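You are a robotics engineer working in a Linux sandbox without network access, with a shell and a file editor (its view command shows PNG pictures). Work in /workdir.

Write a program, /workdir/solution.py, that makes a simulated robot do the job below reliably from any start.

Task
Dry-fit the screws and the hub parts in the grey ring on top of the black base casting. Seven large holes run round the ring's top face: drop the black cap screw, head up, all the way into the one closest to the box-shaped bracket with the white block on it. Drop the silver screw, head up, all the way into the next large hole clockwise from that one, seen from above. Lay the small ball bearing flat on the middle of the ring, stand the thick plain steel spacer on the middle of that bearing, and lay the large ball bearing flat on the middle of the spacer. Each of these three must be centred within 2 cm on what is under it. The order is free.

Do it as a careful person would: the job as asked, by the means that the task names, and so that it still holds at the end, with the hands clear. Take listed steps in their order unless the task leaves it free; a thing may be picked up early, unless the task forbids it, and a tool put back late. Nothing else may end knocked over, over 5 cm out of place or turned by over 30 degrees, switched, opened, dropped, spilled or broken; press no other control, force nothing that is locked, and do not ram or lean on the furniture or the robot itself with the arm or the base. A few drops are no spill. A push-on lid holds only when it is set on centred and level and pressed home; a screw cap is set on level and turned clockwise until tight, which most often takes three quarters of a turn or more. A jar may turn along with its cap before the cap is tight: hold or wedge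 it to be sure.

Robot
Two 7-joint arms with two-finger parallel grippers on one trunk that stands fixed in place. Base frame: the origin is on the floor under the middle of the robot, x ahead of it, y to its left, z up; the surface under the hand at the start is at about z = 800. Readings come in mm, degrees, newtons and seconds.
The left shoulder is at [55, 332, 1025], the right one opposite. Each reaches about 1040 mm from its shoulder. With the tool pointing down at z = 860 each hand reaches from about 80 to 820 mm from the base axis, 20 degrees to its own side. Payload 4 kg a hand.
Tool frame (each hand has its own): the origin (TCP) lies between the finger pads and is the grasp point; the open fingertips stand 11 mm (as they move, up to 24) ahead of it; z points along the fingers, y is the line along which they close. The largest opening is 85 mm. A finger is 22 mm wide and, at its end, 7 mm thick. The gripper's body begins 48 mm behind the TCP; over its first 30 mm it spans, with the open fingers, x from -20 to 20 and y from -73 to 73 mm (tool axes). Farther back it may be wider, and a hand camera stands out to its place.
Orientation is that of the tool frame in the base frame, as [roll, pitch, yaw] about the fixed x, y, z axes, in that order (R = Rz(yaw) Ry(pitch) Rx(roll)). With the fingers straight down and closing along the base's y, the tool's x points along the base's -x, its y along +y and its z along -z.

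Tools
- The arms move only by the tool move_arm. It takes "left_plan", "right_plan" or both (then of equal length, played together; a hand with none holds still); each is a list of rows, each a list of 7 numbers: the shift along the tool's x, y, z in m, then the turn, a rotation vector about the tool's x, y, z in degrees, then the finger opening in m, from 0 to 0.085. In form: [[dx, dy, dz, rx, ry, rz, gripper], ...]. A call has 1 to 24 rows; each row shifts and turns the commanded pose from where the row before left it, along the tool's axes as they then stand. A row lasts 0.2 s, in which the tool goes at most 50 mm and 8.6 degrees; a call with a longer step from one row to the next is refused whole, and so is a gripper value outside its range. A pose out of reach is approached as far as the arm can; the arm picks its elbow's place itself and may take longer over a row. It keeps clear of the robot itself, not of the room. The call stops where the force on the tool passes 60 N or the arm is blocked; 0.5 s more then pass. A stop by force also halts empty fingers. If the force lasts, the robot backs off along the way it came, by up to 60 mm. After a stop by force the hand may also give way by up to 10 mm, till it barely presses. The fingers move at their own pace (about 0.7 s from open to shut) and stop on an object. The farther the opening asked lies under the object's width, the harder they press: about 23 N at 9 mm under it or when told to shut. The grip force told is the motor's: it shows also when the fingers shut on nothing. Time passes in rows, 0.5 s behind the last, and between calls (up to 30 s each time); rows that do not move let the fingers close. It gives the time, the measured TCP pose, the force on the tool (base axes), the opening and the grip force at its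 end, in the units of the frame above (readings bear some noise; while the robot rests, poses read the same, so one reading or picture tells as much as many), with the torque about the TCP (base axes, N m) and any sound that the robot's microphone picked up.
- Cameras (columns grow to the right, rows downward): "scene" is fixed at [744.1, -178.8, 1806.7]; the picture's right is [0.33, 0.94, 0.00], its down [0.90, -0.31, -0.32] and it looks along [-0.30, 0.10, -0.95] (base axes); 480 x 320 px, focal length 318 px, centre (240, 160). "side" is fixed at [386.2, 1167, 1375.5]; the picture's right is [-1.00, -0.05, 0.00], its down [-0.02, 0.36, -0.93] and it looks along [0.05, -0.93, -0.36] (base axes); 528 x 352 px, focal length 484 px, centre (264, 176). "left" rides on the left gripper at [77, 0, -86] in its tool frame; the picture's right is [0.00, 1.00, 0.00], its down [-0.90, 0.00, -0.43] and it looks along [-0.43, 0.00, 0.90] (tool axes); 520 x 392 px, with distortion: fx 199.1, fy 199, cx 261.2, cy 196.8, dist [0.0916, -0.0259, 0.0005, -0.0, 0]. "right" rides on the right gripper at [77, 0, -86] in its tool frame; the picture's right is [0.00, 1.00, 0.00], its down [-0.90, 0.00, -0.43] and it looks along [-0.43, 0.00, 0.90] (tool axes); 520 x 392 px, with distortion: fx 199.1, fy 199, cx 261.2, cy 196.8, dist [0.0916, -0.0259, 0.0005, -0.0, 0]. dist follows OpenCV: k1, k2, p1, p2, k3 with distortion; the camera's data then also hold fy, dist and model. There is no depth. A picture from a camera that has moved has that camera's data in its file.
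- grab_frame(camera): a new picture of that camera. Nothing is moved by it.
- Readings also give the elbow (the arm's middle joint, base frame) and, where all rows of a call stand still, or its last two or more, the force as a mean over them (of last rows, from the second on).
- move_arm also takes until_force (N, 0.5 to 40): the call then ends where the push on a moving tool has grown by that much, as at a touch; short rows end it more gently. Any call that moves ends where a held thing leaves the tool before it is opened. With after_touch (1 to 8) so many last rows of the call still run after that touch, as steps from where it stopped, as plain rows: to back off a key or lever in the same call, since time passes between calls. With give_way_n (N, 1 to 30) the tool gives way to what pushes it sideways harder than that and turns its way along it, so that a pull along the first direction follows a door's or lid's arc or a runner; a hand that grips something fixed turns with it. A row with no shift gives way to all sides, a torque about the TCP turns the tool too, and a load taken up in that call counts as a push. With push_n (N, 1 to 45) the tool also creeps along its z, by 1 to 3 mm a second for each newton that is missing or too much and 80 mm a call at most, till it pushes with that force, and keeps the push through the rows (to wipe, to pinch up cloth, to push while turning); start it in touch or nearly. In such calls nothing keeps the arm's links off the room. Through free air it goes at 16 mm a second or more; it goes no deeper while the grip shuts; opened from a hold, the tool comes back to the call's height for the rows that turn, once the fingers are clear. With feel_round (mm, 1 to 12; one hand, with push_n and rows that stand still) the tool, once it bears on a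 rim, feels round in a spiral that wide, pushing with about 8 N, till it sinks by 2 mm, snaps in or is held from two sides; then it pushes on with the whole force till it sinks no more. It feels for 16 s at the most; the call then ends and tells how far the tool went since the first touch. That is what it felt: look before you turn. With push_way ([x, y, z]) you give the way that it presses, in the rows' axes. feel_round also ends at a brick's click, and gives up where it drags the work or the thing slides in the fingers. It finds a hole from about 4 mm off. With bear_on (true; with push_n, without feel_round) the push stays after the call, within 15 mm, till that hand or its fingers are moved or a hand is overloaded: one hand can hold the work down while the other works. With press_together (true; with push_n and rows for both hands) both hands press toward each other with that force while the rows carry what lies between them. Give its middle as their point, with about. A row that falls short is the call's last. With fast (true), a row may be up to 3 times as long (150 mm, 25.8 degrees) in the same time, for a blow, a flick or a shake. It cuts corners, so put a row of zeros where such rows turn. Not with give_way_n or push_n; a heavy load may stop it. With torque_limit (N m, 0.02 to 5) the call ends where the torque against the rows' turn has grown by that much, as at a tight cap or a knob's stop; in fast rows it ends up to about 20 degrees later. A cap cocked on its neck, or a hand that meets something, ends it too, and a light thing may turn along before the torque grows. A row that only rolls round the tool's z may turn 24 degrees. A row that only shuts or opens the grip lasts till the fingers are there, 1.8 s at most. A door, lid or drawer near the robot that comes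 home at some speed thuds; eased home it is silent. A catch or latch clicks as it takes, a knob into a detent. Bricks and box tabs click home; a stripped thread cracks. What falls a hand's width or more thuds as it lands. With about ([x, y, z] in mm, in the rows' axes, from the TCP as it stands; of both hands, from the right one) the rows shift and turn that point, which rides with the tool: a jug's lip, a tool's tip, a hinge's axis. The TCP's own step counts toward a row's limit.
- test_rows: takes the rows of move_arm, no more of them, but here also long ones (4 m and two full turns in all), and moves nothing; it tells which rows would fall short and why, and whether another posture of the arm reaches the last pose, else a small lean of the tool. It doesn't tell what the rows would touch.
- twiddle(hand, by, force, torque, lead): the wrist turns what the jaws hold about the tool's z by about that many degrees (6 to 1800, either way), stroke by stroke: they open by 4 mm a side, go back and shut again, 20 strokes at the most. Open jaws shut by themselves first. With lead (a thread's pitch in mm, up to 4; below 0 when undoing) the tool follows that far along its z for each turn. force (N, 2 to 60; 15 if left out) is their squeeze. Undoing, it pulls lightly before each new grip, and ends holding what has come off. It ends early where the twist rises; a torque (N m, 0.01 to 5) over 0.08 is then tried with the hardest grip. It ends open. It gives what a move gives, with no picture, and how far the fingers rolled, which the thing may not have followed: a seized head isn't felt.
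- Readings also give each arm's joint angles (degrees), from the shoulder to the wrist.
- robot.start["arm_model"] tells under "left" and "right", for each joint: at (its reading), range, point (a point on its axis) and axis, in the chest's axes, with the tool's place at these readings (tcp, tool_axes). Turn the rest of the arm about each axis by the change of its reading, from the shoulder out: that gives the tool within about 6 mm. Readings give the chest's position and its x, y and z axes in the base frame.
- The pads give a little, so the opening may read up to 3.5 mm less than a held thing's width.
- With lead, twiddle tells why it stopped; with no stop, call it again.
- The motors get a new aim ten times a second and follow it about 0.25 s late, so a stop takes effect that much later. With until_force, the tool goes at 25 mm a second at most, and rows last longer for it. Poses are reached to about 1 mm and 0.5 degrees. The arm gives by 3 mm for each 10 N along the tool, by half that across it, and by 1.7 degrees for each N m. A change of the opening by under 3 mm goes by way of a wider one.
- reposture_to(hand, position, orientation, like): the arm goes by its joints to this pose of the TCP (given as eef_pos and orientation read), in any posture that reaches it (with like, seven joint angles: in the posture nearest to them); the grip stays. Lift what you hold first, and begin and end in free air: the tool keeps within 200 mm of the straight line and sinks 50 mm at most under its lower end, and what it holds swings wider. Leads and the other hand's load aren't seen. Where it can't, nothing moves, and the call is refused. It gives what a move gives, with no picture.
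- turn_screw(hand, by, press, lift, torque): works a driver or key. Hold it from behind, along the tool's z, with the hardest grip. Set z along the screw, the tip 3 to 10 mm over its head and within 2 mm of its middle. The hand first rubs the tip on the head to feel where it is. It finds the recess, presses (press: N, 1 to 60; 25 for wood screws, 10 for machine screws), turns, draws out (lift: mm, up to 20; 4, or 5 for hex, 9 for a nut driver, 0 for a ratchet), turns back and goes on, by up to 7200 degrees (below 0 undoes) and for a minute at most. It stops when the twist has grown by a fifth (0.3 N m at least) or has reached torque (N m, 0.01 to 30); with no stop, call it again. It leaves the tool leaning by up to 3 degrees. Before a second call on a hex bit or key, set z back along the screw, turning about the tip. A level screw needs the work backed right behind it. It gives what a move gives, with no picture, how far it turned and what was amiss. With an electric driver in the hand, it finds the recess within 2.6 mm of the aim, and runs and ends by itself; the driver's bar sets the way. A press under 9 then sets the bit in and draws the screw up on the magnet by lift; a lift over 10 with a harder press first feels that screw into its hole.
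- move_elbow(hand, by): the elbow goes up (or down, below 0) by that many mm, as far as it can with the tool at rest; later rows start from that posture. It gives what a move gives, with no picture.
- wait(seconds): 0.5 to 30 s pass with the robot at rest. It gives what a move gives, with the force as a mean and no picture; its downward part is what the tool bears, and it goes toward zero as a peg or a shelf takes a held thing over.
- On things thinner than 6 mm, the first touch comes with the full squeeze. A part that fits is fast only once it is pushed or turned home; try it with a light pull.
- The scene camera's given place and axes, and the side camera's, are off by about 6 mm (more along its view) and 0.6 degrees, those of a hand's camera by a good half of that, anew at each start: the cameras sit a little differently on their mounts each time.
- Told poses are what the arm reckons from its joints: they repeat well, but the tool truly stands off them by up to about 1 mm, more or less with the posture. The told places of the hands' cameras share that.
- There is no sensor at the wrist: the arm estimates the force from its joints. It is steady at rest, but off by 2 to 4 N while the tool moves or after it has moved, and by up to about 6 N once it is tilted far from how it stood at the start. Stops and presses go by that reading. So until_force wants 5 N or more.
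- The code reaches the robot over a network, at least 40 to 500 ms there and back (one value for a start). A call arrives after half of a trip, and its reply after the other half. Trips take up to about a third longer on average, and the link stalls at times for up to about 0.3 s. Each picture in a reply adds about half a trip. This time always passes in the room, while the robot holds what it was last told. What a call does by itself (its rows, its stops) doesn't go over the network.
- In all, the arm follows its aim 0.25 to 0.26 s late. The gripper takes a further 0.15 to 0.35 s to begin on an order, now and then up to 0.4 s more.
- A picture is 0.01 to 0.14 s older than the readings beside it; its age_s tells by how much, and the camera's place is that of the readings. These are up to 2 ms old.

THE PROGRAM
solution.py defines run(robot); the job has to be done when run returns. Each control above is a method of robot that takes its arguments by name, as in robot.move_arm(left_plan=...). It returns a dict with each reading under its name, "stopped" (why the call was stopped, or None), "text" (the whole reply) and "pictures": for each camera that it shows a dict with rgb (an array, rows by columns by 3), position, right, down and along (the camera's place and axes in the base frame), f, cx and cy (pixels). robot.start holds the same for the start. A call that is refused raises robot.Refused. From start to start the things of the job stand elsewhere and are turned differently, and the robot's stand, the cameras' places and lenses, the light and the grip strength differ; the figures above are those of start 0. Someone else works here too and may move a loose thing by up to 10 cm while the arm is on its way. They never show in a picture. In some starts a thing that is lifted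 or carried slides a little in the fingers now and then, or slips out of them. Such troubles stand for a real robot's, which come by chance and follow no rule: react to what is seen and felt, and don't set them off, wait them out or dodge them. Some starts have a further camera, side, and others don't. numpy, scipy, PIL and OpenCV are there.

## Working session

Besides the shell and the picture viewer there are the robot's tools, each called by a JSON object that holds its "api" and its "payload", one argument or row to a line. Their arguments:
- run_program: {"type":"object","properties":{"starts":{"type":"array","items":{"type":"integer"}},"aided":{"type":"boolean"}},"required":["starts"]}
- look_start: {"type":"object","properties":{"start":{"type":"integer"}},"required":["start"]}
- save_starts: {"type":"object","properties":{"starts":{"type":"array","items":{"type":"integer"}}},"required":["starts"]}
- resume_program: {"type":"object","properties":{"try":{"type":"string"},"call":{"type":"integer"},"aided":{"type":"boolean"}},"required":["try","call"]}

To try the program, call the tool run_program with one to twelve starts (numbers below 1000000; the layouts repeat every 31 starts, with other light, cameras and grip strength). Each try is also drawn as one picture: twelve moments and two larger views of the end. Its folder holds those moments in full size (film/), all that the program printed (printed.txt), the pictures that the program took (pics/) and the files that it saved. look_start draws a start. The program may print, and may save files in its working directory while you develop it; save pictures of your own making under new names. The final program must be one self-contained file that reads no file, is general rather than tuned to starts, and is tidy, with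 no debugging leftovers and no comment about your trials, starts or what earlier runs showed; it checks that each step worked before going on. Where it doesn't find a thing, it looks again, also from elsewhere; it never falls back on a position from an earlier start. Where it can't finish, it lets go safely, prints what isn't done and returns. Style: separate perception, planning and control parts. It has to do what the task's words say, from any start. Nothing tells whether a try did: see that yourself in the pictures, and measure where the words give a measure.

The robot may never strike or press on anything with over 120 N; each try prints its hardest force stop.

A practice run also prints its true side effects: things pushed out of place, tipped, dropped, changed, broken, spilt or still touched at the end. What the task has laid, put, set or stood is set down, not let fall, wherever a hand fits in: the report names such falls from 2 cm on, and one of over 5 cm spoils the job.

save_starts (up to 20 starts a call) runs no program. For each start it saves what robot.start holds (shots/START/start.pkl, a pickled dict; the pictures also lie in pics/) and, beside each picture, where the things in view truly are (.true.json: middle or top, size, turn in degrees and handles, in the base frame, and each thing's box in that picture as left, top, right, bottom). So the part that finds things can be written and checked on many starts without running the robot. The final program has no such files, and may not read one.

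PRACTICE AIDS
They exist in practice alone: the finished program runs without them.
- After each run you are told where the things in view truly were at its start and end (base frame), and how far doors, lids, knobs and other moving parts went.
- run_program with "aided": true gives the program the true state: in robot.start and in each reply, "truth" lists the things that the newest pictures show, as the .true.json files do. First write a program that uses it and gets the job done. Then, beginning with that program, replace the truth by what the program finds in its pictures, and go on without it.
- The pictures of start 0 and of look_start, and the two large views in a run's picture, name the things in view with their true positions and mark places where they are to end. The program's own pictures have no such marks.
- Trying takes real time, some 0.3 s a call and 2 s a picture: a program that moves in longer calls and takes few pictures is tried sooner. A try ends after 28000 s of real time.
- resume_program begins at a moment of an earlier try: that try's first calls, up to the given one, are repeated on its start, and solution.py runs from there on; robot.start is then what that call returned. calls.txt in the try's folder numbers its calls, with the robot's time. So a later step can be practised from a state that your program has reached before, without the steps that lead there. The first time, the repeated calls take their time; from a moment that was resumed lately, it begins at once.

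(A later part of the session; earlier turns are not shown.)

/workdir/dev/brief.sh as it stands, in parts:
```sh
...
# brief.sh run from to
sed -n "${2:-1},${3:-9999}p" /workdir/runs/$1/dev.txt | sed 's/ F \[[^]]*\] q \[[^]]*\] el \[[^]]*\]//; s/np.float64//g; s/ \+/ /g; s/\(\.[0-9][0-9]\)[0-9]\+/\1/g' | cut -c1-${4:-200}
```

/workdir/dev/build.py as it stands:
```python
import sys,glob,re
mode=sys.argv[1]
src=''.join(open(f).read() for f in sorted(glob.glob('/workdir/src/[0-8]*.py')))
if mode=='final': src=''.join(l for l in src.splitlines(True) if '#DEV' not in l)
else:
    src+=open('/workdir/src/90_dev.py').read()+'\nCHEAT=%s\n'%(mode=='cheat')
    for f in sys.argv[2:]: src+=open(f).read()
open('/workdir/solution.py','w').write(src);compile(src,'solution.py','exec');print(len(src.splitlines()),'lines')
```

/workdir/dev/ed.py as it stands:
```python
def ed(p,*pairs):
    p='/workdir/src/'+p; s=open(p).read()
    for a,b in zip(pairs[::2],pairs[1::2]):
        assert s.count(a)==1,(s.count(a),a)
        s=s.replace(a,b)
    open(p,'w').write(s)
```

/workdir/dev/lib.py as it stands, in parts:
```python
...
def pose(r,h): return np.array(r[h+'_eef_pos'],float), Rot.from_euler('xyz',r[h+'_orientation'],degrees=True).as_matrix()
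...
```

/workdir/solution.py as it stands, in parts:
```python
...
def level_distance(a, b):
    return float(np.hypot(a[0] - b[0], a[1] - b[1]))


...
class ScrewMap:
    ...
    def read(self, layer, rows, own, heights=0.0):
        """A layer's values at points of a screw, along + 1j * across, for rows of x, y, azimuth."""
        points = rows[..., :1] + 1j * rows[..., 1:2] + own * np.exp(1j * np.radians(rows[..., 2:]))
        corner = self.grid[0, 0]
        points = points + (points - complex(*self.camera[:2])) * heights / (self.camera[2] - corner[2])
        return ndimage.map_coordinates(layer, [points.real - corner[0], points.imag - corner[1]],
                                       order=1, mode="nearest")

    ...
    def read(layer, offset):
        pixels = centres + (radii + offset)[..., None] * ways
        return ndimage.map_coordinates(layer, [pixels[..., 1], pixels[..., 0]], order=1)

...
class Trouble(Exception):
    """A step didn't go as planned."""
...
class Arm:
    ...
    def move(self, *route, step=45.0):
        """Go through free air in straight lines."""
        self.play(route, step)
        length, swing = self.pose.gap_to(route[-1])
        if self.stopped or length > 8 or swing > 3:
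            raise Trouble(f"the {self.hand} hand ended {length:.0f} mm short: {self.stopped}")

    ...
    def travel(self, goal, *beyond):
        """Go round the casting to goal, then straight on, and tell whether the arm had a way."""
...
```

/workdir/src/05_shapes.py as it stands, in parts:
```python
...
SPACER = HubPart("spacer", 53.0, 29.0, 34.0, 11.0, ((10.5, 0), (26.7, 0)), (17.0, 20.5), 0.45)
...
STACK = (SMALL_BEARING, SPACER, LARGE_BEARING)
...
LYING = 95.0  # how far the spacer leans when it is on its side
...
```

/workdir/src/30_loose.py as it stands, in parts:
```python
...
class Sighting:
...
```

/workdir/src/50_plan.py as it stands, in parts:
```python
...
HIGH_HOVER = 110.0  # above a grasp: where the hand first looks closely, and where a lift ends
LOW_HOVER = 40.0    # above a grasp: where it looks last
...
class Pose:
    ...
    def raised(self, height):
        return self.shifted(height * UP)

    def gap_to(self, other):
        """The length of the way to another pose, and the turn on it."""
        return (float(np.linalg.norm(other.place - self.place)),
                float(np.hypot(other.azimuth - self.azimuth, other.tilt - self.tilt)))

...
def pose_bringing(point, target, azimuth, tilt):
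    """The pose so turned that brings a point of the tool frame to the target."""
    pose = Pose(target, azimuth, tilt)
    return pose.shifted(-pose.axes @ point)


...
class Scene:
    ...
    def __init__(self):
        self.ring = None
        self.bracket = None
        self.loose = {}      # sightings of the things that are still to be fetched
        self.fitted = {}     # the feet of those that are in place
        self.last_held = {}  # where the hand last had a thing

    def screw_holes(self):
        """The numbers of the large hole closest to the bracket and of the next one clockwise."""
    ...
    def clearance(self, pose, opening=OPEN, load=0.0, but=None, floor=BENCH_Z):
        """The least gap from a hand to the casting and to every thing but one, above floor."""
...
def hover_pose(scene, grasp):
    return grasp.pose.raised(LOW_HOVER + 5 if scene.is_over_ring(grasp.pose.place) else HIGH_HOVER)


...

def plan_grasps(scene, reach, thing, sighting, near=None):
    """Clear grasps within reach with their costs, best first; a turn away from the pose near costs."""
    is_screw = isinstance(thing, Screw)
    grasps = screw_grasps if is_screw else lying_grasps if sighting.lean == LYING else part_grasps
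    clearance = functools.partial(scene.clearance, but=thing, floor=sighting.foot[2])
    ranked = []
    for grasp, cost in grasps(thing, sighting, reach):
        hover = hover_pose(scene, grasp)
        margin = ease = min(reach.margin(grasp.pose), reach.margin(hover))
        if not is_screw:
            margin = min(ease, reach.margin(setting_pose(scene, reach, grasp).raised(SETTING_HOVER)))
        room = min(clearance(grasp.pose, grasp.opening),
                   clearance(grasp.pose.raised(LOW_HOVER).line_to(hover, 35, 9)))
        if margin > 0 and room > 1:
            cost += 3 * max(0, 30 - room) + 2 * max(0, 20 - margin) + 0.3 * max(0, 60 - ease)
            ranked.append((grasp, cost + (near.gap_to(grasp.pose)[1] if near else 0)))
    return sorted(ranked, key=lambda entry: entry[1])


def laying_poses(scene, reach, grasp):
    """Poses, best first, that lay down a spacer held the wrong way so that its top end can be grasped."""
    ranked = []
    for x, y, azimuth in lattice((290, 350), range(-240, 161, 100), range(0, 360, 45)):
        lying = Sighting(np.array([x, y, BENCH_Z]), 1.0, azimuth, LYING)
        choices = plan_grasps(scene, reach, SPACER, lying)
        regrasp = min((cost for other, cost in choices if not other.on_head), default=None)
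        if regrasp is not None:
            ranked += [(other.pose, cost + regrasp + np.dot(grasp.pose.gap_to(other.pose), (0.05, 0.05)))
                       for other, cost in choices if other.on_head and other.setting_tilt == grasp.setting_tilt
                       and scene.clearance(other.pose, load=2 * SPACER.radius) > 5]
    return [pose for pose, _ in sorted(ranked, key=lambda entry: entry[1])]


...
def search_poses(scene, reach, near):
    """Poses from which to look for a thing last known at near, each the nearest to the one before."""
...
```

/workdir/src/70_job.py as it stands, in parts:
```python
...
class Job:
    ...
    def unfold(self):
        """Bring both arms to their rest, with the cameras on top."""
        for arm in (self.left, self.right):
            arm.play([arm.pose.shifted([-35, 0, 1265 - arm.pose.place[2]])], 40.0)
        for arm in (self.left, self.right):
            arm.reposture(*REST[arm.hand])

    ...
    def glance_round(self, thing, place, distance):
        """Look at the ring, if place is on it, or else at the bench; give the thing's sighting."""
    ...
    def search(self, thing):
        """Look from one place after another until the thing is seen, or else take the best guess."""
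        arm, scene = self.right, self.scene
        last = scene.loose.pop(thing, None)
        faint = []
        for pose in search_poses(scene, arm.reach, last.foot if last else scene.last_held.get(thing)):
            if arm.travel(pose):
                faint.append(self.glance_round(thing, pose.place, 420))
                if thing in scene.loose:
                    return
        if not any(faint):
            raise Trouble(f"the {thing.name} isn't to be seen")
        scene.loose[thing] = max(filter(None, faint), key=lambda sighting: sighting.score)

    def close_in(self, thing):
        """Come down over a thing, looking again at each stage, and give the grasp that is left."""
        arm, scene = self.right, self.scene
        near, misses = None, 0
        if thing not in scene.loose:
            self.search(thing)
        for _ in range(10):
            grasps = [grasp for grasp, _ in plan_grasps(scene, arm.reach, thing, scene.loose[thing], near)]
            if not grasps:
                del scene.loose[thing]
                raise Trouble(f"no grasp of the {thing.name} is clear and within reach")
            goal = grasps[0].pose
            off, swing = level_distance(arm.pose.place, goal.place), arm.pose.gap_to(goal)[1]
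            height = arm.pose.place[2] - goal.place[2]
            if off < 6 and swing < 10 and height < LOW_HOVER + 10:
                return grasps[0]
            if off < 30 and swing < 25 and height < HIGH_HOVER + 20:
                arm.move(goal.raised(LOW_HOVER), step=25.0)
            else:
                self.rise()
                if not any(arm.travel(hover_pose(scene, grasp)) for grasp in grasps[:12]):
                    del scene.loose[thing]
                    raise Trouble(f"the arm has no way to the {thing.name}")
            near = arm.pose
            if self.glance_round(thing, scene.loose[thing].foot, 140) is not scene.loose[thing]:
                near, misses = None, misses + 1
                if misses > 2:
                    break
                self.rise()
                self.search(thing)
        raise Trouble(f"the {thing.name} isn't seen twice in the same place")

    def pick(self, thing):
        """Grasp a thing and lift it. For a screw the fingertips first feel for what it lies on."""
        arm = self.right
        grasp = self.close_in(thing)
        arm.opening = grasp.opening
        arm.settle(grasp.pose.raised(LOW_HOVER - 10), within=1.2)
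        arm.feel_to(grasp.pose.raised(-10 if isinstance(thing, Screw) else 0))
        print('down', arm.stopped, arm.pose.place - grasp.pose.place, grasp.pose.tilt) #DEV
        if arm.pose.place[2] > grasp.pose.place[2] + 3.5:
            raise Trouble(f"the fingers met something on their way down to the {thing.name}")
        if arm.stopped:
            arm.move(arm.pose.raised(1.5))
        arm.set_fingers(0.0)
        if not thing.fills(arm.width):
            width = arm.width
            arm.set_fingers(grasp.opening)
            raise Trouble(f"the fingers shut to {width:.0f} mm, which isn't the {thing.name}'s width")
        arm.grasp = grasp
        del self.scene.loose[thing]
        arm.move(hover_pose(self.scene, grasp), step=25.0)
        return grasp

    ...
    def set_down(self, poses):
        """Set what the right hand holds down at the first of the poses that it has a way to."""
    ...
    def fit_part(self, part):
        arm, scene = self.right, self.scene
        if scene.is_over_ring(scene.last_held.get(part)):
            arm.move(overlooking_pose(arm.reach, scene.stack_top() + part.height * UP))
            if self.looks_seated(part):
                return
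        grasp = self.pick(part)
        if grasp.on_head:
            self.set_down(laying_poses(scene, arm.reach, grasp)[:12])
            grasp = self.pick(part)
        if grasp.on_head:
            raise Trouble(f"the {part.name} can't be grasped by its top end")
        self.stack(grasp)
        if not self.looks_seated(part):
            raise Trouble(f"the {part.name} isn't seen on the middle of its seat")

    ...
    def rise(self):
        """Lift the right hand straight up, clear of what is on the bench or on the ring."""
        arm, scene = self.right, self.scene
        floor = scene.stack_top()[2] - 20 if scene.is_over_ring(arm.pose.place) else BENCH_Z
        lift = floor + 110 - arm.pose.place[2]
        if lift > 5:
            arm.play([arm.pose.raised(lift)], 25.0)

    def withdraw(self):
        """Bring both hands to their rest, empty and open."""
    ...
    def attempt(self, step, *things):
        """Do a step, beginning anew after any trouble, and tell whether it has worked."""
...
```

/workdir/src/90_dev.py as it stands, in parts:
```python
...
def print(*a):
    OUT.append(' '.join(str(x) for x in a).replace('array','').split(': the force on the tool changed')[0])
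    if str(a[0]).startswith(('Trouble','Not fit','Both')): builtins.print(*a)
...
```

{"api": "run_program", "payload": {
  "starts": [26,23,17,27],
  "aided": true
}}

```text
start 26: the program ran to its end; ended at 268 s after 144 calls; force stops 0; side effects: none; picture: runs/019_start26/film.png
truly, at the start (base frame, mm): cap screw middle [498.0, 51.0, 806.0], turned -90.0 degrees; front ring hole top [600.0, -200.0, 1108.0], turned -90.0 degrees; zinc screw middle [532.0, 150.0, 805.0], turned -90.0 degrees; front left ring hole top [635.0, -139.0, 1108.0], turned -90.0 degrees; small ball bearing middle [286.0, -247.0, 807.0], turned -120.0 degrees; gear ring face top [670.0, -200.0, 1134.0], turned -90.0 degrees; large steel spacer middle [274.0, -20.0, 817.0], turned 167.0 degrees; large ball bearing middle [438.0, 191.0, 809.0], turned 174.0 degrees; route card middle [540.0, 320.0, 801.0], turned -86.0 degrees; base casting middle [667.0, -200.0, 967.0], turned -90.0 degrees; oil bottle cap middle [720.0, 190.0, 1003.0], turned -90.0 degrees; pin tray middle [493.0, 550.0, 812.0], turned -90.0 degrees; pre-inked stamp middle [700.0, 350.0, 834.0], turned -90.0 degrees; oil bottle middle [720.0, 190.0, 904.0], turned -90.0 degrees
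truly, at the end (base frame, mm): cap screw middle [498.0, 51.0, 806.0], turned -90.0 degrees; front ring hole top [600.0, -200.0, 1108.0], turned -90.0 degrees; zinc screw middle [532.0, 150.0, 805.0], turned -90.0 degrees; front left ring hole top [635.0, -139.0, 1108.0], turned -90.0 degrees; small ball bearing middle [672.0, -199.0, 1131.0], turned -24.0 degrees; gear ring face top [670.0, -200.0, 1134.0], turned -90.0 degrees; large steel spacer middle [672.0, -199.0, 1156.0], turned 151.0 degrees; large ball bearing middle [672.0, -199.0, 1182.0], turned 132.0 degrees; base casting middle [667.0, -200.0, 967.0], turned -90.0 degrees
Trouble: the right hand ended 12 mm short: None.
Not fitted: silver screw, black cap screw

start 23: the program ran to its end; ended at 261 s after 139 calls; force stops 0; side effects: none; picture: runs/019_start23/film.png
truly, at the start (base frame, mm): cap screw middle [548.0, 101.0, 806.0], turned -90.0 degrees; front ring hole top [650.0, -150.0, 1108.0], turned -90.0 degrees; zinc screw middle [582.0, 200.0, 805.0], turned -90.0 degrees; front left ring hole top [685.0, -89.0, 1108.0], turned -90.0 degrees; small ball bearing middle [403.0, -167.0, 807.0], turned -22.0 degrees; gear ring face top [720.0, -150.0, 1134.0], turned -90.0 degrees; large steel spacer middle [328.0, 258.0, 817.0], turned 100.0 degrees; large ball bearing middle [422.0, 205.0, 809.0], turned -75.0 degrees; route card middle [590.0, 370.0, 801.0], turned -86.0 degrees; oil bottle cap middle [770.0, 240.0, 1003.0], turned -90.0 degrees; base casting middle [717.0, -150.0, 967.0], turned -90.0 degrees
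truly, at the end (base frame, mm): cap screw middle [548.0, 101.0, 806.0], turned -90.0 degrees; front ring hole top [650.0, -150.0, 1108.0], turned -90.0 degrees; zinc screw middle [582.0, 200.0, 805.0], turned -90.0 degrees; front left ring hole top [685.0, -89.0, 1108.0], turned -90.0 degrees; small ball bearing middle [719.0, -150.0, 1131.0], turned 27.0 degrees; gear ring face top [720.0, -150.0, 1134.0], turned -90.0 degrees; large steel spacer middle [719.0, -150.0, 1156.0], turned 90.0 degrees; large ball bearing middle [719.0, -151.0, 1182.0], turned -116.0 degrees
Trouble: the right hand ended 23 mm short: None.
Not fitted: silver screw, black cap screw

start 17: the program ran to its end; ended at 262 s after 140 calls; force stops 1, the hardest at 60 N; side effects: none; picture: runs/019_start17/film.png
truly, at the start (base frame, mm): cap screw middle [498.0, 51.0, 806.0], turned -90.0 degrees; front ring hole top [600.0, -200.0, 1108.0], turned -90.0 degrees; zinc screw middle [532.0, 150.0, 805.0], turned -90.0 degrees; front left ring hole top [635.0, -139.0, 1108.0], turned -90.0 degrees; small ball bearing middle [404.0, -34.0, 807.0], turned -171.0 degrees; gear ring face top [670.0, -200.0, 1134.0], turned -90.0 degrees; large steel spacer middle [403.0, 104.0, 817.0], turned 115.0 degrees; large ball bearing middle [271.0, 29.0, 809.0], turned -130.0 degrees; route card middle [540.0, 320.0, 801.0], turned -86.0 degrees; base casting middle [667.0, -200.0, 967.0], turned -90.0 degrees; oil bottle cap middle [720.0, 190.0, 1003.0], turned -90.0 degrees; pin tray middle [493.0, 550.0, 812.0], turned -90.0 degrees; pre-inked stamp middle [700.0, 350.0, 834.0], turned -90.0 degrees; oil bottle middle [720.0, 190.0, 904.0], turned -90.0 degrees
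truly, at the end (base frame, mm): cap screw middle [498.0, 51.0, 806.0], turned -90.0 degrees; front ring hole top [600.0, -200.0, 1108.0], turned -90.0 degrees; zinc screw middle [532.0, 150.0, 805.0], turned -90.0 degrees; front left ring hole top [635.0, -139.0, 1108.0], turned -90.0 degrees; small ball bearing middle [670.0, -200.0, 1131.0], turned -160.0 degrees; gear ring face top [670.0, -200.0, 1134.0], turned -90.0 degrees; large steel spacer middle [670.0, -200.0, 1156.0], turned 70.0 degrees; large ball bearing middle [670.0, -200.0, 1182.0], turned 103.0 degrees; base casting middle [667.0, -200.0, 967.0], turned -90.0 degrees
Trouble: the right hand ended 14 mm short: stopped in row 12 (right hand): the force on the tool passed its limit at 60 N (the readings are from after the stop); the commanded pose is now the measured one.
Not fitted: silver screw, black cap screw

start 27: the program ran to its end; ended at 395 s after 260 calls; force stops 0; side effects: none; picture: runs/019_start27/film.png
truly, at the start (base frame, mm): cap screw middle [498.0, 1.0, 806.0], turned -90.0 degrees; front ring hole top [600.0, -250.0, 1108.0], turned -90.0 degrees; zinc screw middle [532.0, 100.0, 805.0], turned -90.0 degrees; front left ring hole top [635.0, -189.0, 1108.0], turned -90.0 degrees; small ball bearing middle [401.0, -170.0, 807.0], turned -141.0 degrees; gear ring face top [670.0, -250.0, 1134.0], turned -90.0 degrees; large steel spacer middle [411.0, 36.0, 817.0], turned -138.0 degrees; large ball bearing middle [319.0, 165.0, 809.0], turned -143.0 degrees; base casting middle [667.0, -250.0, 967.0], turned -90.0 degrees; route card middle [540.0, 270.0, 801.0], turned -86.0 degrees; pin tray middle [493.0, 500.0, 812.0], turned -90.0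 degrees; oil bottle cap middle [720.0, 140.0, 1003.0], turned -90.0 degrees; pre-inked stamp middle [700.0, 300.0, 834.0], turned -90.0 degrees
truly, at the end (base frame, mm): cap screw middle [600.0, -249.0, 1131.0], turned -39.0 degrees; front ring hole top [600.0, -250.0, 1108.0], turned -90.0 degrees; zinc screw middle [635.0, -190.0, 1127.0], turned 29.0 degrees; front left ring hole top [635.0, -189.0, 1108.0], turned -90.0 degrees; small ball bearing middle [669.0, -251.0, 1131.0], turned -55.0 degrees; gear ring face top [670.0, -250.0, 1134.0], turned -90.0 degrees; large steel spacer middle [670.0, -246.0, 1156.0], turned -139.0 degrees; large ball bearing middle [671.0, -246.0, 1182.0], turned 152.0 degrees; base casting middle [667.0, -250.0, 967.0], turned -90.0 degrees
Trouble: the small bearing has slipped out of the fingers.
Trouble: the spacer has slipped out of the fingers.
Trouble: the large bearing has slipped out of the fingers.
Both screws and the three hub parts are fitted.
```

```bash
cd /workdir && for s in 26 23 17 27; do echo == $s; grep -E "FIXTURE|truth: large|Trouble|^set|^touch" runs/019_start$s/dev.txt | sed 's/\(\.[0-9]\)[0-9]\+/\1/g; s/ \+/ /g; s/truth: large//; s/\.0//g' | cut -c1-70 | head -32 | tr '\n' ';'; echo; done
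```

```text
== 26
touch True -1.3;set [1.3 1.1 0. ];FIXTURE spacer ('head',);  steel spacer [366, 41, 817] tilt 0 yaw 170;Trouble: the right hand ended 12 mm short: None.;  steel spacer [671, -200, 1176] tilt 1 yaw 151;touch True -0.4;  steel spacer [672, -199, 1156] tilt 0 yaw 151;set [ 0.6 -1.1 0. ];  ball bearing [673, -198, 1202] tilt 0 yaw 133;touch True 0.6;  ball bearing [672, -199, 1182] tilt 0 yaw 132;set [-0.2 0.8 0. ];
== 23
touch True -0.2;set [-0.1 0.4 0. ];FIXTURE spacer ('lay', 200);Trouble: the right hand ended 23 mm short: None.;  steel spacer [718, -150, 1176] tilt 0 yaw 90;touch True 0.1;  steel spacer [719, -150, 1156] tilt 0 yaw 90;set [-0.5 -0.7 0. ];  ball bearing [720, -150, 1202] tilt 1 yaw -116;touch True 1;  ball bearing [719, -151, 1182] tilt 0 yaw -116;set [-0.1 -1.1 0. ];
== 17
touch True 0.8;set [0.1 0.4 0. ];FIXTURE spacer ('lay', 10);Trouble: the right hand ended 14 mm short: stopped in row 12 (right ha;  steel spacer [404, 107, 817] tilt 0 yaw 110;  steel spacer [671, -199, 1176] tilt 0 yaw 70;touch True 0.5;  steel spacer [670, -200, 1156] tilt 0 yaw 70;set [ 0.6 -0.3 0. ];  ball bearing [256, -46, 809] tilt 0 yaw -134;  ball bearing [669, -200, 1202] tilt 0 yaw 103;touch True 0.9;  ball bearing [670, -200, 1182] tilt 0 yaw 103;set [-0.2 0. 0. ];
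== 27
FIXTURE small ('over', -22, 5);Trouble: the small bearing has slipped out of the fingers.;set [-11.2 4.4 0. ];touch True 5.9;set [-0.8 0.9 0. ];FIXTURE spacer ('over', -12, 0);Trouble: the spacer has slipped out of the fingers.;  steel spacer [661, -256, 1156] tilt 0 yaw -166;set [-8.5 -8.6 0. ];  steel spacer [669, -248, 1180] tilt 0 yaw -136;touch True -4.3;  steel spacer [670, -246, 1156] tilt 0 yaw -135;set [1.3 1.3 0. ];FIXTURE large ('over', -12, 0);Trouble: the large bearing has slipped out of the fingers.;  ball bearing [658, -236, 1182] tilt 0 yaw 155;set [-11.5 10.7 0. ];  ball bearing [670, -247, 1202] tilt 0 yaw 152;touch True 0.6;  ball bearing [671, -246, 1182] tilt 0 yaw 152;set [0.6 0.3 0. ];
```

```bash
cd /workdir; for s in 26 23 17; do echo == $s; grep -A16 FIXTURE runs/019_start$s/dev.txt | sed '/^Trouble/q' | tail -5 | sed 's/ el \[[^]]*\]//; s/ \+/ /g' | cut -c1-250; done
```

```text
== 26
 #80 t157 move R 1 [338.5, 82.5, 844.0] w 62.1 F [0.5, -0.2, -0.3] q [92, 57, 39, 75, -1, 74, 63] 
 #81 t159 move R 1 [338.5, 82.4, 843.9] w 84.8 F [-0.6, 0.7, -1.1] q [92, 57, 39, 75, -1, 74, 63] 
 #82 t161 move R 3 [338.6, 83.0, 940.3] w 84.8 F [1.1, -1.7, 0.0] q [92, 50, 41, 69, 2, 85, 66] 
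 truth: large steel spacer [366.0, 41.0, 817.0] tilt 0 yaw 170.0
 #84 picture right log 12
== 23
 #66 right hand would fall short: row 8 (row 8: joint 4 at its end (1 is at the shoulder); short by 14.0 mm and 7.0 degrees; no clear posture reaches the last pose from here; it does with the tool turned by [-10.0, -4.0, -11.0] degrees about the base
 #67 right hand would fall short: row 7 (row 7: joint 4 at its end (1 is at the shoulder); short by 10.0 mm and 7.0 degrees; no clear posture reaches the last pose from here; it does with the tool turned by [-10.0, -4.0, -11.0] degrees about the base
 #68 t132 move R 24 [326.1, -77.1, 860.5] w 54.1 F [1.2, -0.7, -5.9] q [34, 37, -53, 142, 95, 66, 22] 
 #69 t133 move R 2 [326.1, -83.1, 858.5] w 54.1 F [0.7, -1.2, -5.3] q [30, 43, -62, 145, 97, 75, 21] ['right hand out of reach, approached as far as the arm can: row 1 (row 1: joint 4 at its end (1 is at the shoulder); short by 9.0 mm and 5.0 degrees
Trouble: the right hand ended 23 mm short: None.
== 17
FIXTURE spacer ('lay', 10.0)
 #56 t107 move R 12 [359.1, -83.7, 922.3] w 52.4 F [1.2, 3.2, -2.9] q [20, 47, -21, 75, -1, 96, -26] stopped in row 12 (right hand): the force on the tool passed its limit at 60 N (the readings are from after the stop); the commanded pose is now the 
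Trouble: the right hand ended 14 mm short: stopped in row 12 (right hand): the force on the tool passed its limit at 60 N (the readings are from after the stop); the commanded pose is now the measured one.
```

```bash
cd /workdir && cat > /tmp/exp3.py <<'EOF'
# test fixture: stands the spacer on its head, then lets the program recover
FAKE=[True]
_ft=find_things
def find_things(*a):
    seen=_ft(*a); s=seen.get(SPACER)
    if FAKE[0] and s:
        if s.lean==LYING: s.azimuth+=180
        else: s.lean=180.
    return seen
def work(self):
    self.unfold(); self.attempt(self.survey_casting); self.withdraw()
    arm,scene=self.right,self.scene
    g=self.pick(SPACER); self.set_down(laying_poses(scene,arm.reach,g)[:12]); g=self.pick(SPACER)
    print('FIXTURE',g.on_head)
    c=plan_grasps(scene,arm.reach,SPACER,Sighting(np.array([370.,60,800.]),1.))
    self.set_down([pose_bringing(g.point,np.array([370.,60,800.]),o.pose.azimuth,g.setting_tilt) for o,_ in c if o.setting_tilt==54][:12])
    FAKE[0]=False; print('FIXTURE done')
    for part in STACK[:2]:
        if self.attempt(self.fit_part, part): self.undone.remove(part)
Job.work=work
EOF
python dev/build.py dev /tmp/exp3.py
```

```text
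1626 lines
```

{"api": "run_program", "payload": {
  "starts": [23,30],
  "aided": true
}}

```text
start 23: the program ran to its end; ended at 414 s after 372 calls; force stops 0; side effects: none; picture: runs/020_start23/film.png
truly, at the start (base frame, mm): cap screw middle [548.0, 101.0, 806.0], turned -90.0 degrees; front ring hole top [650.0, -150.0, 1108.0], turned -90.0 degrees; zinc screw middle [582.0, 200.0, 805.0], turned -90.0 degrees; front left ring hole top [685.0, -89.0, 1108.0], turned -90.0 degrees; small ball bearing middle [403.0, -167.0, 807.0], turned -22.0 degrees; gear ring face top [720.0, -150.0, 1134.0], turned -90.0 degrees; large steel spacer middle [328.0, 258.0, 817.0], turned 100.0 degrees; large ball bearing middle [422.0, 205.0, 809.0], turned -75.0 degrees; route card middle [590.0, 370.0, 801.0], turned -86.0 degrees; oil bottle cap middle [770.0, 240.0, 1003.0], turned -90.0 degrees; base casting middle [717.0, -150.0, 967.0], turned -90.0 degrees
truly, at the end (base frame, mm): cap screw middle [548.0, 101.0, 806.0], turned -90.0 degrees; front ring hole top [650.0, -150.0, 1108.0], turned -90.0 degrees; zinc screw middle [582.0, 200.0, 805.0], turned -90.0 degrees; front left ring hole top [685.0, -89.0, 1108.0], turned -90.0 degrees; small ball bearing middle [719.0, -149.0, 1131.0], turned -92.0 degrees; gear ring face top [720.0, -150.0, 1134.0], turned -90.0 degrees; large steel spacer middle [719.0, -149.0, 1156.0], turned 71.0 degrees; large ball bearing middle [422.0, 205.0, 809.0], turned -75.0 degrees
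Trouble: the spacer isn't seen twice in the same place.
Not fitted: silver screw, black cap screw, large bearing

start 30: the program ran to its end; ended at 385 s after 383 calls; force stops 0; side effects: none; picture: runs/020_start30/film.png
truly, at the start (base frame, mm): cap screw middle [498.0, 51.0, 806.0], turned -90.0 degrees; front ring hole top [600.0, -200.0, 1108.0], turned -90.0 degrees; zinc screw middle [532.0, 150.0, 805.0], turned -90.0 degrees; front left ring hole top [635.0, -139.0, 1108.0], turned -90.0 degrees; small ball bearing middle [382.0, -294.0, 807.0], turned -119.0 degrees; gear ring face top [670.0, -200.0, 1134.0], turned -90.0 degrees; large steel spacer middle [230.0, 218.0, 817.0], turned -152.0 degrees; large ball bearing middle [432.0, 257.0, 809.0], turned -84.0 degrees; route card middle [540.0, 320.0, 801.0], turned -86.0 degrees; base casting middle [667.0, -200.0, 967.0], turned -90.0 degrees; oil bottle cap middle [720.0, 190.0, 1003.0], turned -90.0 degrees; pin tray middle [493.0, 550.0, 812.0], turned -90.0 degrees; pre-inked stamp middle [700.0, 350.0, 834.0], turned -90.0 degrees; oil bottle middle [720.0, 190.0, 904.0], turned -90.0 degrees
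truly, at the end (base frame, mm): cap screw middle [498.0, 51.0, 806.0], turned -90.0 degrees; front ring hole top [600.0, -200.0, 1108.0], turned -90.0 degrees; zinc screw middle [532.0, 150.0, 805.0], turned -90.0 degrees; front left ring hole top [635.0, -139.0, 1108.0], turned -90.0 degrees; small ball bearing middle [669.0, -199.0, 1131.0], turned -31.0 degrees; gear ring face top [670.0, -200.0, 1134.0], turned -90.0 degrees; large steel spacer middle [669.0, -199.0, 1156.0], turned 138.0 degrees; large ball bearing middle [432.0, 257.0, 809.0], turned -84.0 degrees; base casting middle [667.0, -200.0, 967.0], turned -90.0 degrees
Trouble: the spacer isn't seen twice in the same place.
Not fitted: silver screw, black cap screw, large bearing
```

```bash
cd /workdir && for s in 23 30; do echo == $s; grep -E "FIXTURE|truth: large|Trouble|^set|^touch|fall short" runs/020_start$s/dev.txt | sed 's/\(\.[0-9]\)[0-9]\+/\1/g; s/ \+/ /g; s/truth: large//; s/\.0//g' | cut -c1-70 | head -32 | tr '\n' ';'; echo; done
```

```text
== 23
  steel spacer [287, 159, 828] tilt 95 yaw -131;FIXTURE False;FIXTURE done;  steel spacer [370, 58, 817] tilt 180 yaw 37;touch True -1;set [-0.6 0.6 0. ]; #110 right hand would fall short: row 2, 3, 4, 5 (row 2: joint 1 at i; #111 right hand would fall short: row 3, 4, 5, 6 (row 3: joint 1 at i; #112 right hand would fall short: row 3, 4, 5, 6 (row 3: joint 1 at i; #113 right hand would fall short: row 3, 4, 5, 6, 7 (row 3: joint 1 a; #114 right hand would fall short: row 3, 4, 5, 6 (row 3: joint 1 at i; #115 right hand would fall short: row 3, 4, 5, 6 (row 3: joint 1 at i; #116 right hand would fall short: row 3, 4, 5, 6, 7 (row 3: joint 1 a; #117 right hand would fall short: row 3, 4, 5, 6 (row 3: joint 1 at i; #118 right hand would fall short: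 row 3, 4, 5, 6, 7 (row 3: joint 1 a; #119 right hand would fall short: row 3, 4, 5, 6, 7 (row 3: joint 1 a; #120 right hand would fall short: row 3, 4, 5, 6, 7, 8, 9 (row 3: joi; #121 right hand would fall short: row 2, 3, 4, 5, 6, 7 (row 2: joint ; #122 right hand would fall short: row 3, 4, 5 (row 3: joint 1 at its ; #123 right hand would fall short: row 3, 4, 5, 6 (row 3: joint 1 at i; #124 right hand would fall short: row 3, 4, 5, 6 (row 3: joint 1 at i; #125 right hand would fall short: row 3, 4, 5, 6, 7 (row 3: joint 1 a; #126 right hand would fall short: row 2, 3, 4, 5 (row 2: joint 1 at i; #127 right hand would fall short: row 3, 4, 5, 6 (row 3: joint 1 at i; #128 right hand would fall short: row 3, 4, 5, 6, 7 (row 3: joint 1 a; #129 right hand would fall short: row 3, 4, 5, 6 (row 3: joint 1 at i; #130 right hand would fall short: row 3, 4, 5 (row 3: joint 1 at its ; #131 right hand would fall short: row 3, 4, 5, 6 (row 3: joint 1 at i; #132 right hand would fall short: row 3, 4, 5, 6, 7 (row 3: joint 1 a; #133 right hand would fall short: row 3, 4, 5, 6 (row 3: joint 1 at i; #134 right hand would fall short: row 3, 4, 5 (row 3: joint 1 at its ; #135 right hand would fall short: row 3, 4, 5, 6 (row 3: joint 1 at i;
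== 30
  steel spacer [291, 163, 828] tilt 95 yaw -137;FIXTURE False;FIXTURE done;touch True -1.2;set [-1. 0.3 0. ]; #121 right hand would fall short: row 2, 3, 4, 5 (row 2: joint 1 at i; #122 right hand would fall short: row 3, 4, 5, 6 (row 3: joint 1 at i; #123 right hand would fall short: row 3, 4, 5, 6, 7 (row 3: joint 1 a; #124 right hand would fall short: row 3, 4, 5, 6 (row 3: joint 1 at i; #125 right hand would fall short: row 3, 4, 5 (row 3: joint 1 at its ; #126 right hand would fall short: row 3, 4, 5, 6 (row 3: joint 1 at i; #127 right hand would fall short: row 3, 4, 5, 6 (row 3: joint 1 at i; #128 right hand would fall short: row 3, 4, 5, 6, 7 (row 3: joint 1 a; #129 right hand would fall short: row 2, 3, 4, 5 (row 2: joint 1 at i; #130 right hand would fall short: row 3, 4, 5, 6 (row 3: joint 1 at i; #131 right hand would fall short: row 2, 3, 4, 5 (row 2: joint 1 at i; #132 right hand would fall short: row 3, 4, 5, 6 (row 3: joint 1 at i; #133 right hand would fall short: row 2, 3, 4, 5, 6, 7 (row 2: joint ; #134 right hand would fall short: row 3, 4, 5, 6, 7 (row 3: joint 1 a; #135 right hand would fall short: row 3, 4, 5, 6, 7, 8, 9 (row 3: joi; #136 right hand would fall short: row 3, 4, 5, 6, 7 (row 3: joint 1 a; #137 right hand would fall short: row 2, 3, 4, 5, 6 (row 2: joint 1 a; #138 right hand would fall short: row 3, 4, 5, 6 (row 3: joint 1 at i; #139 right hand would fall short: row 3, 4, 5, 6, 7 (row 3: joint 1 a; #140 right hand would fall short: row 3, 4, 5, 6 (row 3: joint 1 at i; #141 right hand would fall short: row 2, 3, 4, 5 (row 2: joint 1 at i; #142 right hand would fall short: row 3, 4, 5, 6 (row 3: joint 1 at i; #143 right hand would fall short: row 2, 3, 4, 5 (row 2: joint 1 at i; #144 right hand would fall short: row 3, 4, 5, 6 (row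 3: joint 1 at i; #145 right hand would fall short: row 2, 3, 4, 5, 6, 7 (row 2: joint ; #146 right hand would fall short: row 3, 4, 5, 6, 7 (row 3: joint 1 a; #147 right hand would fall short: row 3, 4, 5, 6, 7 (row 3: joint 1 a;
```

```bash
cd /workdir && sed -n '/^set/,$p' runs/020_start23/dev.txt | awk '/fall short/{n++;next} {if(n)print "  ("n" short)"; n=0; print}' | grep -v picture | sed 's/ F \[[^]]*\]//; s/ el \[[^]]*\]//; s/\.[0-9]\([],]\)/\1/g; s/ \+/ /g; s/move R//; s/(.large b[^)]*)[^)]*))//' | cut -c1-110 | head -78
```

```text
set [-0.6 0.6 0. ]
 #95 t207  2 [711, -151, 1229] w 84.7 q [-148, -41, -109, 33, -57, 93, 18] 
 #97 t210  8 [400, -279, 1259] w 84.7 q [-62, -32, -18, 106, -52, 78, 59] 
 #98 t214 repo R 0 [400, -279, 1260] w 85.3 q [11, -28, 6, 106, -7, 53, 13] 
 #100 t218  11 [370, 48, 941] w 84.7 q [154, -49, 110, 126, -31, 7, 99] 
 seen: [, ('spacer', ([370, 55, 800. ]), 0.84, -4, 180, ([ 0, -2])), ('black c', ([547. , 98, 800. ]), 0.74, -
 #103 t224  3 [369, 46, 872] w 84.7 q [156, -62, 114, 129, -25, -4, 102] 
 seen: [, ('spacer', ([370, 55, 800. ]), 0.81, -8, 180, ([ 0, -2])), ('black c', ([547, 98, 800. ]), 0.81, -5,
 #106 t229  1 [369, 46, 861] w 77.2 q [157, -64, 115, 129, -24, -5, 103] 
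 #107 t232  10 [371, 46, 831] w 76.8 q [158, -69, 117, 129, -21, -9, 104] 
down None [ 0.7 -0. -0] 54.0
 #108 t234  1 [370, 46, 832] w 56.8 q [158, -69, 117, 129, -21, -8, 104] 
 #109 t236  5 [369, 45, 942] w 56.8 q [153, -48, 110, 126, -32, 7, 98] 
 (39 short)
 #150 t252  24 [359, -49, 877] w 56.8 q [166, -45, 127, 106, 5, 52, -80] 
 #151 t255  16 [360, -50, 840] w 56.8 q [168, -49, 130, 107, 8, 47, -80] stopped in row 15 (right hand)
 #152 t256  1 [361, -49, 840] w 77.5 q [168, -49, 130, 106, 8, 47, -80] 
 #153 t258  3 [360, -51, 910] w 77.5 q [164, -42, 124, 103, 4, 56, -81] 
 #154 t259  1 [360, -50, 910] w 85.3 q [164, -42, 124, 103, 4, 56, -81] 
 #156 t263  14 [300, -59, 999] w 85.3 q [154, -27, 81, 116, 36, 62, -39] 
 truth: large steel spacer [351, -40, 828] tilt 95 yaw -131.0
 seen: [('spacer', ([349, -42. , 800. ]), 0, 134, 95, ([-1, -2. ]))]
 (24 short)
 #184 t278  14 [358, -50, 949] w 85.3 q [165, -35, 120, 102, 8, 61, -90] 
 seen: [('spacer', ([350, -38, 800. ]), 0.65, 135, 95, ([-0, 1]))]
 (12 short)
 #200 t286  1 [358, -47, 949] w 85.3 q [166, -36, 120, 101, 8, 61, -90] 
 seen: [('spacer', ([350, -39, 800. ]), 0.66, 134, 95, ([-0, 0]))]
 (12 short)
 #216 t294  1 [359, -47, 949] w 85.3 q [166, -36, 120, 102, 8, 61, -90] 
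 seen: [('spacer', ([350, -39. , 800. ]), 0.68, 136, 95, ([-0, 1. ]))]
 (12 short)
 #232 t301  1 [358, -47, 948] w 85.3 q [166, -36, 120, 101, 9, 61, -90] 
 seen: [('spacer', ([349, -38, 800. ]), 0.67, 132, 95, ([-1, 1]))]
 (24 short)
 #260 t311  1 [358, -48, 949] w 85.3 q [165, -34, 120, 102, 8, 60, -92] 
 seen: [('spacer', ([350, -40, 800. ]), 0.66, 137, 95, ([-0, -0]))]
 (12 short)
 #276 t319  1 [359, -48, 949] w 85.3 q [166, -36, 120, 100, 9, 62, -89] 
 seen: [('spacer', ([349, -40, 800. ]), 0.63, 138, 95, ([-1, -0]))]
 (12 short)
 #292 t326  1 [358, -48, 949] w 85.3 q [166, -36, 119, 101, 9, 62, -88] 
 seen: [('spacer', ([350, -39, 800. ]), 0.64, 138, 95, ([-0, 0]))]
 (12 short)
 #308 t333  1 [360, -47, 948] w 85.3 q [167, -37, 120, 100, 10, 63, -88] 
 seen: [('spacer', ([349, -39, 800. ]), 0.65, 136, 95, ([-1, 0]))]
 (12 short)
 #324 t341  1 [358, -48, 949] w 85.3 q [166, -36, 119, 101, 9, 62, -89] 
 seen: [('spacer', ([349, -39, 800. ]), 0.64, 138, 95, ([-1, 0]))]
 (12 short)
 #340 t348  1 [358, -47, 949] w 85.3 q [166, -36, 120, 100, 9, 62, -89] 
 seen: [('spacer', ([349, -39, 800. ]), 0.65, 138, 95, ([-1, 0]))]
Trouble: the spacer isn't seen twice in the same place.
 #344 t356  13 [399, -282, 1258] w 85.3 q [146, 29, 176, 107, -39, 66, 49] 
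 #345 t365 repo R 0 [400, -279, 1260] w 85.3 q [12, -28, 7, 106, -7, 53, 13] 
 #347 t370  20 [339, -30, 946] w 85.3 q [68, 27, -2, 100, 34, 70, 51] 
 seen: [('spacer', ([352, -41, 800. ]), 0.87, 136, 95, ([ 1, -1]))]
 #350 t375  3 [343, -31, 876] w 85.3 q [69, 35, 0, 104, 35, 61, 45] 
 seen: [('spacer', ([352, -41, 800. ]), 0.76, 134, 95, ([ 1, -1]))]
 #353 t380  1 [343, -30, 866] w 85.3 q [69, 36, 1, 103, 34, 60, 43] 
 #354 t383  10 [342, -32, 836] w 85.3 q [69, 39, 1, 105, 36, 56, 40] 
down None [-0.3 -1.1 -0] -33.0
 #355 t385  1 [343, -32, 836] w 56.8 q [69, 39, 1, 105, 36, 57, 40] 
 #356 t387  5 [343, -31, 946] w 56.8 q [67, 28, -2, 98, 32, 72, 50] 
 #358 t393  24 [574, -143, 1228] w 56.8 q [19, -3, -5, 101, 16, 26, -20] 
 #359 t394  4 [706, -153, 1190] w 56.8 q [12, 14, -4, 94, 7, 10, -6] 
 truth: large steel spacer [716, -150, 1180] tilt 0 yaw 71.0
spot spacer [(([-1. , 0, 0. ]), 0.5054949522018433), (([ 2, 37. , 0. ]), 0.16784720122814178)]
held [-0. 0.1 -0]
 #362 t399  12 [708, -152, 1166] w 56.8 q [14, 15, -1, 98, 8, 4, -8] stopped in row 12 (right hand)
touch True -2.6139095970115704
 #363 t400  1 [708, -152, 1167] w 65.6 q [12, 15, -4, 97, 8, 6, -7] 
 #364 t403  4 [708, -152, 1211] w 65.6 q [10, 13, -7, 91, 6, 14, -5] 
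 #365 t404  1 [708, -152, 1211] w 85.3 q [10, 13, -7, 91, 6, 14, -5] 
 truth: large steel spacer [719, -149, 1156] tilt 0 yaw 71.0
spot spacer [(([-1, -0, 0. ]), 0.6252586245536804), (([ 47, -22, 0. ]), 0.17447258532047272)]
set [-1.1 -0.5 0. ]
 #368 t407  3 [708, -153, 1263] w 85.3 q [8, 12, -9, 83, 4, 23, -3] 
```

```bash
cd /workdir/dev && python - <<'EOF'
from ed import ed
ed('50_plan.py','''def plan_grasps(scene, reach, thing, sighting, near=None):
    """Clear grasps within reach with their costs, best first; a turn away from the pose near costs."""''',
'''def plan_grasps(scene, reach, thing, sighting):
    """Clear grasps within reach, each with its cost."""''',
'''    ranked = []
    for grasp, cost in grasps(''','''    choices = []
    for grasp, cost in grasps(''',
'''            ranked.append((grasp, cost + (near.gap_to(grasp.pose)[1] if near else 0)))
    return sorted(ranked, key=lambda entry: entry[1])
''','''            choices.append((grasp, cost))
    return choices


def rank_grasps(scene, reach, thing, pose, turn_cost):
    """Grasps of a loose thing, best first, where each degree of turn from a pose costs so much."""
    choices = plan_grasps(scene, reach, thing, scene.loose[thing])
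    choices.sort(key=lambda choice: choice[1] + turn_cost * pose.gap_to(choice[0].pose)[1])
    return [grasp for grasp, _ in choices[:12]]
''',
'''        if regrasp is not None:
            ranked += [(other.pose, cost + regrasp + np.dot(grasp.pose.gap_to(other.pose), (0.05, 0.05)))
                       for other, cost in choices if other.on_head and other.setting_tilt == grasp.setting_tilt
                       and scene.clearance(other.pose, load=2 * SPACER.radius) > 5]
    return [pose for pose, _ in sorted(ranked, key=lambda entry: entry[1])]
''','''        for other, cost in choices:
            if (regrasp is not None and other.on_head and other.setting_tilt == grasp.setting_tilt
                    and scene.clearance(other.pose, load=2 * SPACER.radius) > 5):
                ranked.append((other.pose, cost + regrasp + 0.05 * sum(grasp.pose.gap_to(other.pose))))
    return [pose for pose, _ in sorted(ranked, key=lambda entry: entry[1])[:20]]
''')
s=open('/workdir/src/70_job.py').read()
a=s.index('    def close_in'); b=s.index('    def pick')
ed('70_job.py',s[a:b],'''    def close_in(self, thing):
        """Come down over a thing, looking again at each stage, and give the grasp that is left."""
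        arm, scene = self.right, self.scene
        turn_cost = searches = 0
        for _ in range(10):
            if thing not in scene.loose:
                turn_cost, searches = 0, searches + 1
                if searches > 3:
                    break
                self.search(thing)
            grasps = rank_grasps(scene, arm.reach, thing, arm.pose, turn_cost)
            if not grasps:
                del scene.loose[thing]
                raise Trouble(f"no grasp of the {thing.name} is clear and within reach")
            goal = grasps[0].pose
            off, swing = level_distance(arm.pose.place, goal.place), arm.pose.gap_to(goal)[1]
            height = arm.pose.place[2] - goal.place[2]
            if off < 6 and swing < 10 and height < LOW_HOVER + 10:
                return grasps[0]
            if off < 30 and swing < 25 and height < HIGH_HOVER + 20:
                arm.move(goal.raised(LOW_HOVER), step=25.0)
                turn_cost = max(turn_cost, 1)
            else:
                turn_cost = 1 if self.hover_over(grasps) is grasps[0] else 10
            if self.glance_round(thing, scene.loose[thing].foot, 140) is not scene.loose[thing]:
                self.last_seen[thing] = scene.loose.pop(thing).foot
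        raise Trouble(f"the {thing.name} isn't seen twice in the same place")

    def hover_over(self, grasps):
        """Go above the first of the grasps that the arm has a way to, and give it."""
        self.rise()
        for grasp in grasps:
            if self.right.travel(hover_pose(self.scene, grasp)):
                return grasp
        del self.scene.loose[grasp.thing]
        raise Trouble(f"the arm has no way to the {grasp.thing.name}")

'''.replace("self.last_seen","scene.last_known"),
"laying_poses(scene, arm.reach, grasp)[:12]","laying_poses(scene, arm.reach, grasp)",
'''        last = scene.loose.pop(thing, None)
        faint = []
        for pose in search_poses(scene, arm.reach, last.foot if last else scene.last_held.get(thing)):''',
'''        faint = []
        self.rise()
        for pose in search_poses(scene, arm.reach, scene.missed.pop(thing, scene.last_held.get(thing))):''',
"scene.last_known[thing]","scene.missed[thing]")
ed('50_plan.py','''        self.last_held = {}  # where the hand last had a thing
''','''        self.last_held = {}  # where the hand last had a thing
        self.missed = {}     # where a thing was seen but no longer is
''')
EOF
cd ..; python dev/build.py final; awk 'length>108{print FILENAME":"FNR": "length}' solution.py | wc -l;  grep -v '#DEV' -h src/[0-8]*.py | awk 'length>108'; python -m pyflakes solution.py; python -m pycodestyle --max-line-length=108 solution.py | head
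```

```text
1539 lines
10
SPACER_STEPS = ((29.0, (-17, -8)), (26.7, (-8, 17)))  # its flange and body: radius and ends about its middle
            score = cv2.filter2D(like, -1, body / body.sum()) - cv2.filter2D(busy, -1, margin / margin.sum())
    patch = ScrewMap(view, screw, level_grid(low - 35, high + 35, floor + (screw.width + screw.shank) / 4, 1.0))
    rows = lattice(*(middle + np.arange(-12, 13, 3) for middle in guess[:2]), range(0, 360, 15 if lying else 360))
    for thing in sorted(things, key=lambda thing: (isinstance(thing, Screw), thing is SPACER, -thing.width)):
    head = sighting.foot + (screw.stem - screw.length / 2) * heading(sighting.azimuth) + screw.width / 2 * UP
    return pose_bringing(grasp.point, scene.stack_top(), reach.bearing(scene.ring.middle), grasp.setting_tilt)
    return Pose(np.append(ring.middle[:2] + [-320, 20], goal.place[2] + 30), goal.azimuth, min(goal.tilt, 50.0))
        elif not (arm.travel(climbing_pose(scene.ring, hover), hover, *beyond) or arm.travel(hover, *beyond)):
            arm.settle(pose_bringing(grasp.point, hole + height * UP, azimuth, grasp.setting_tilt), within=3.0)
python3.13: No module named pyflakes
python3.13: No module named pycodestyle
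```

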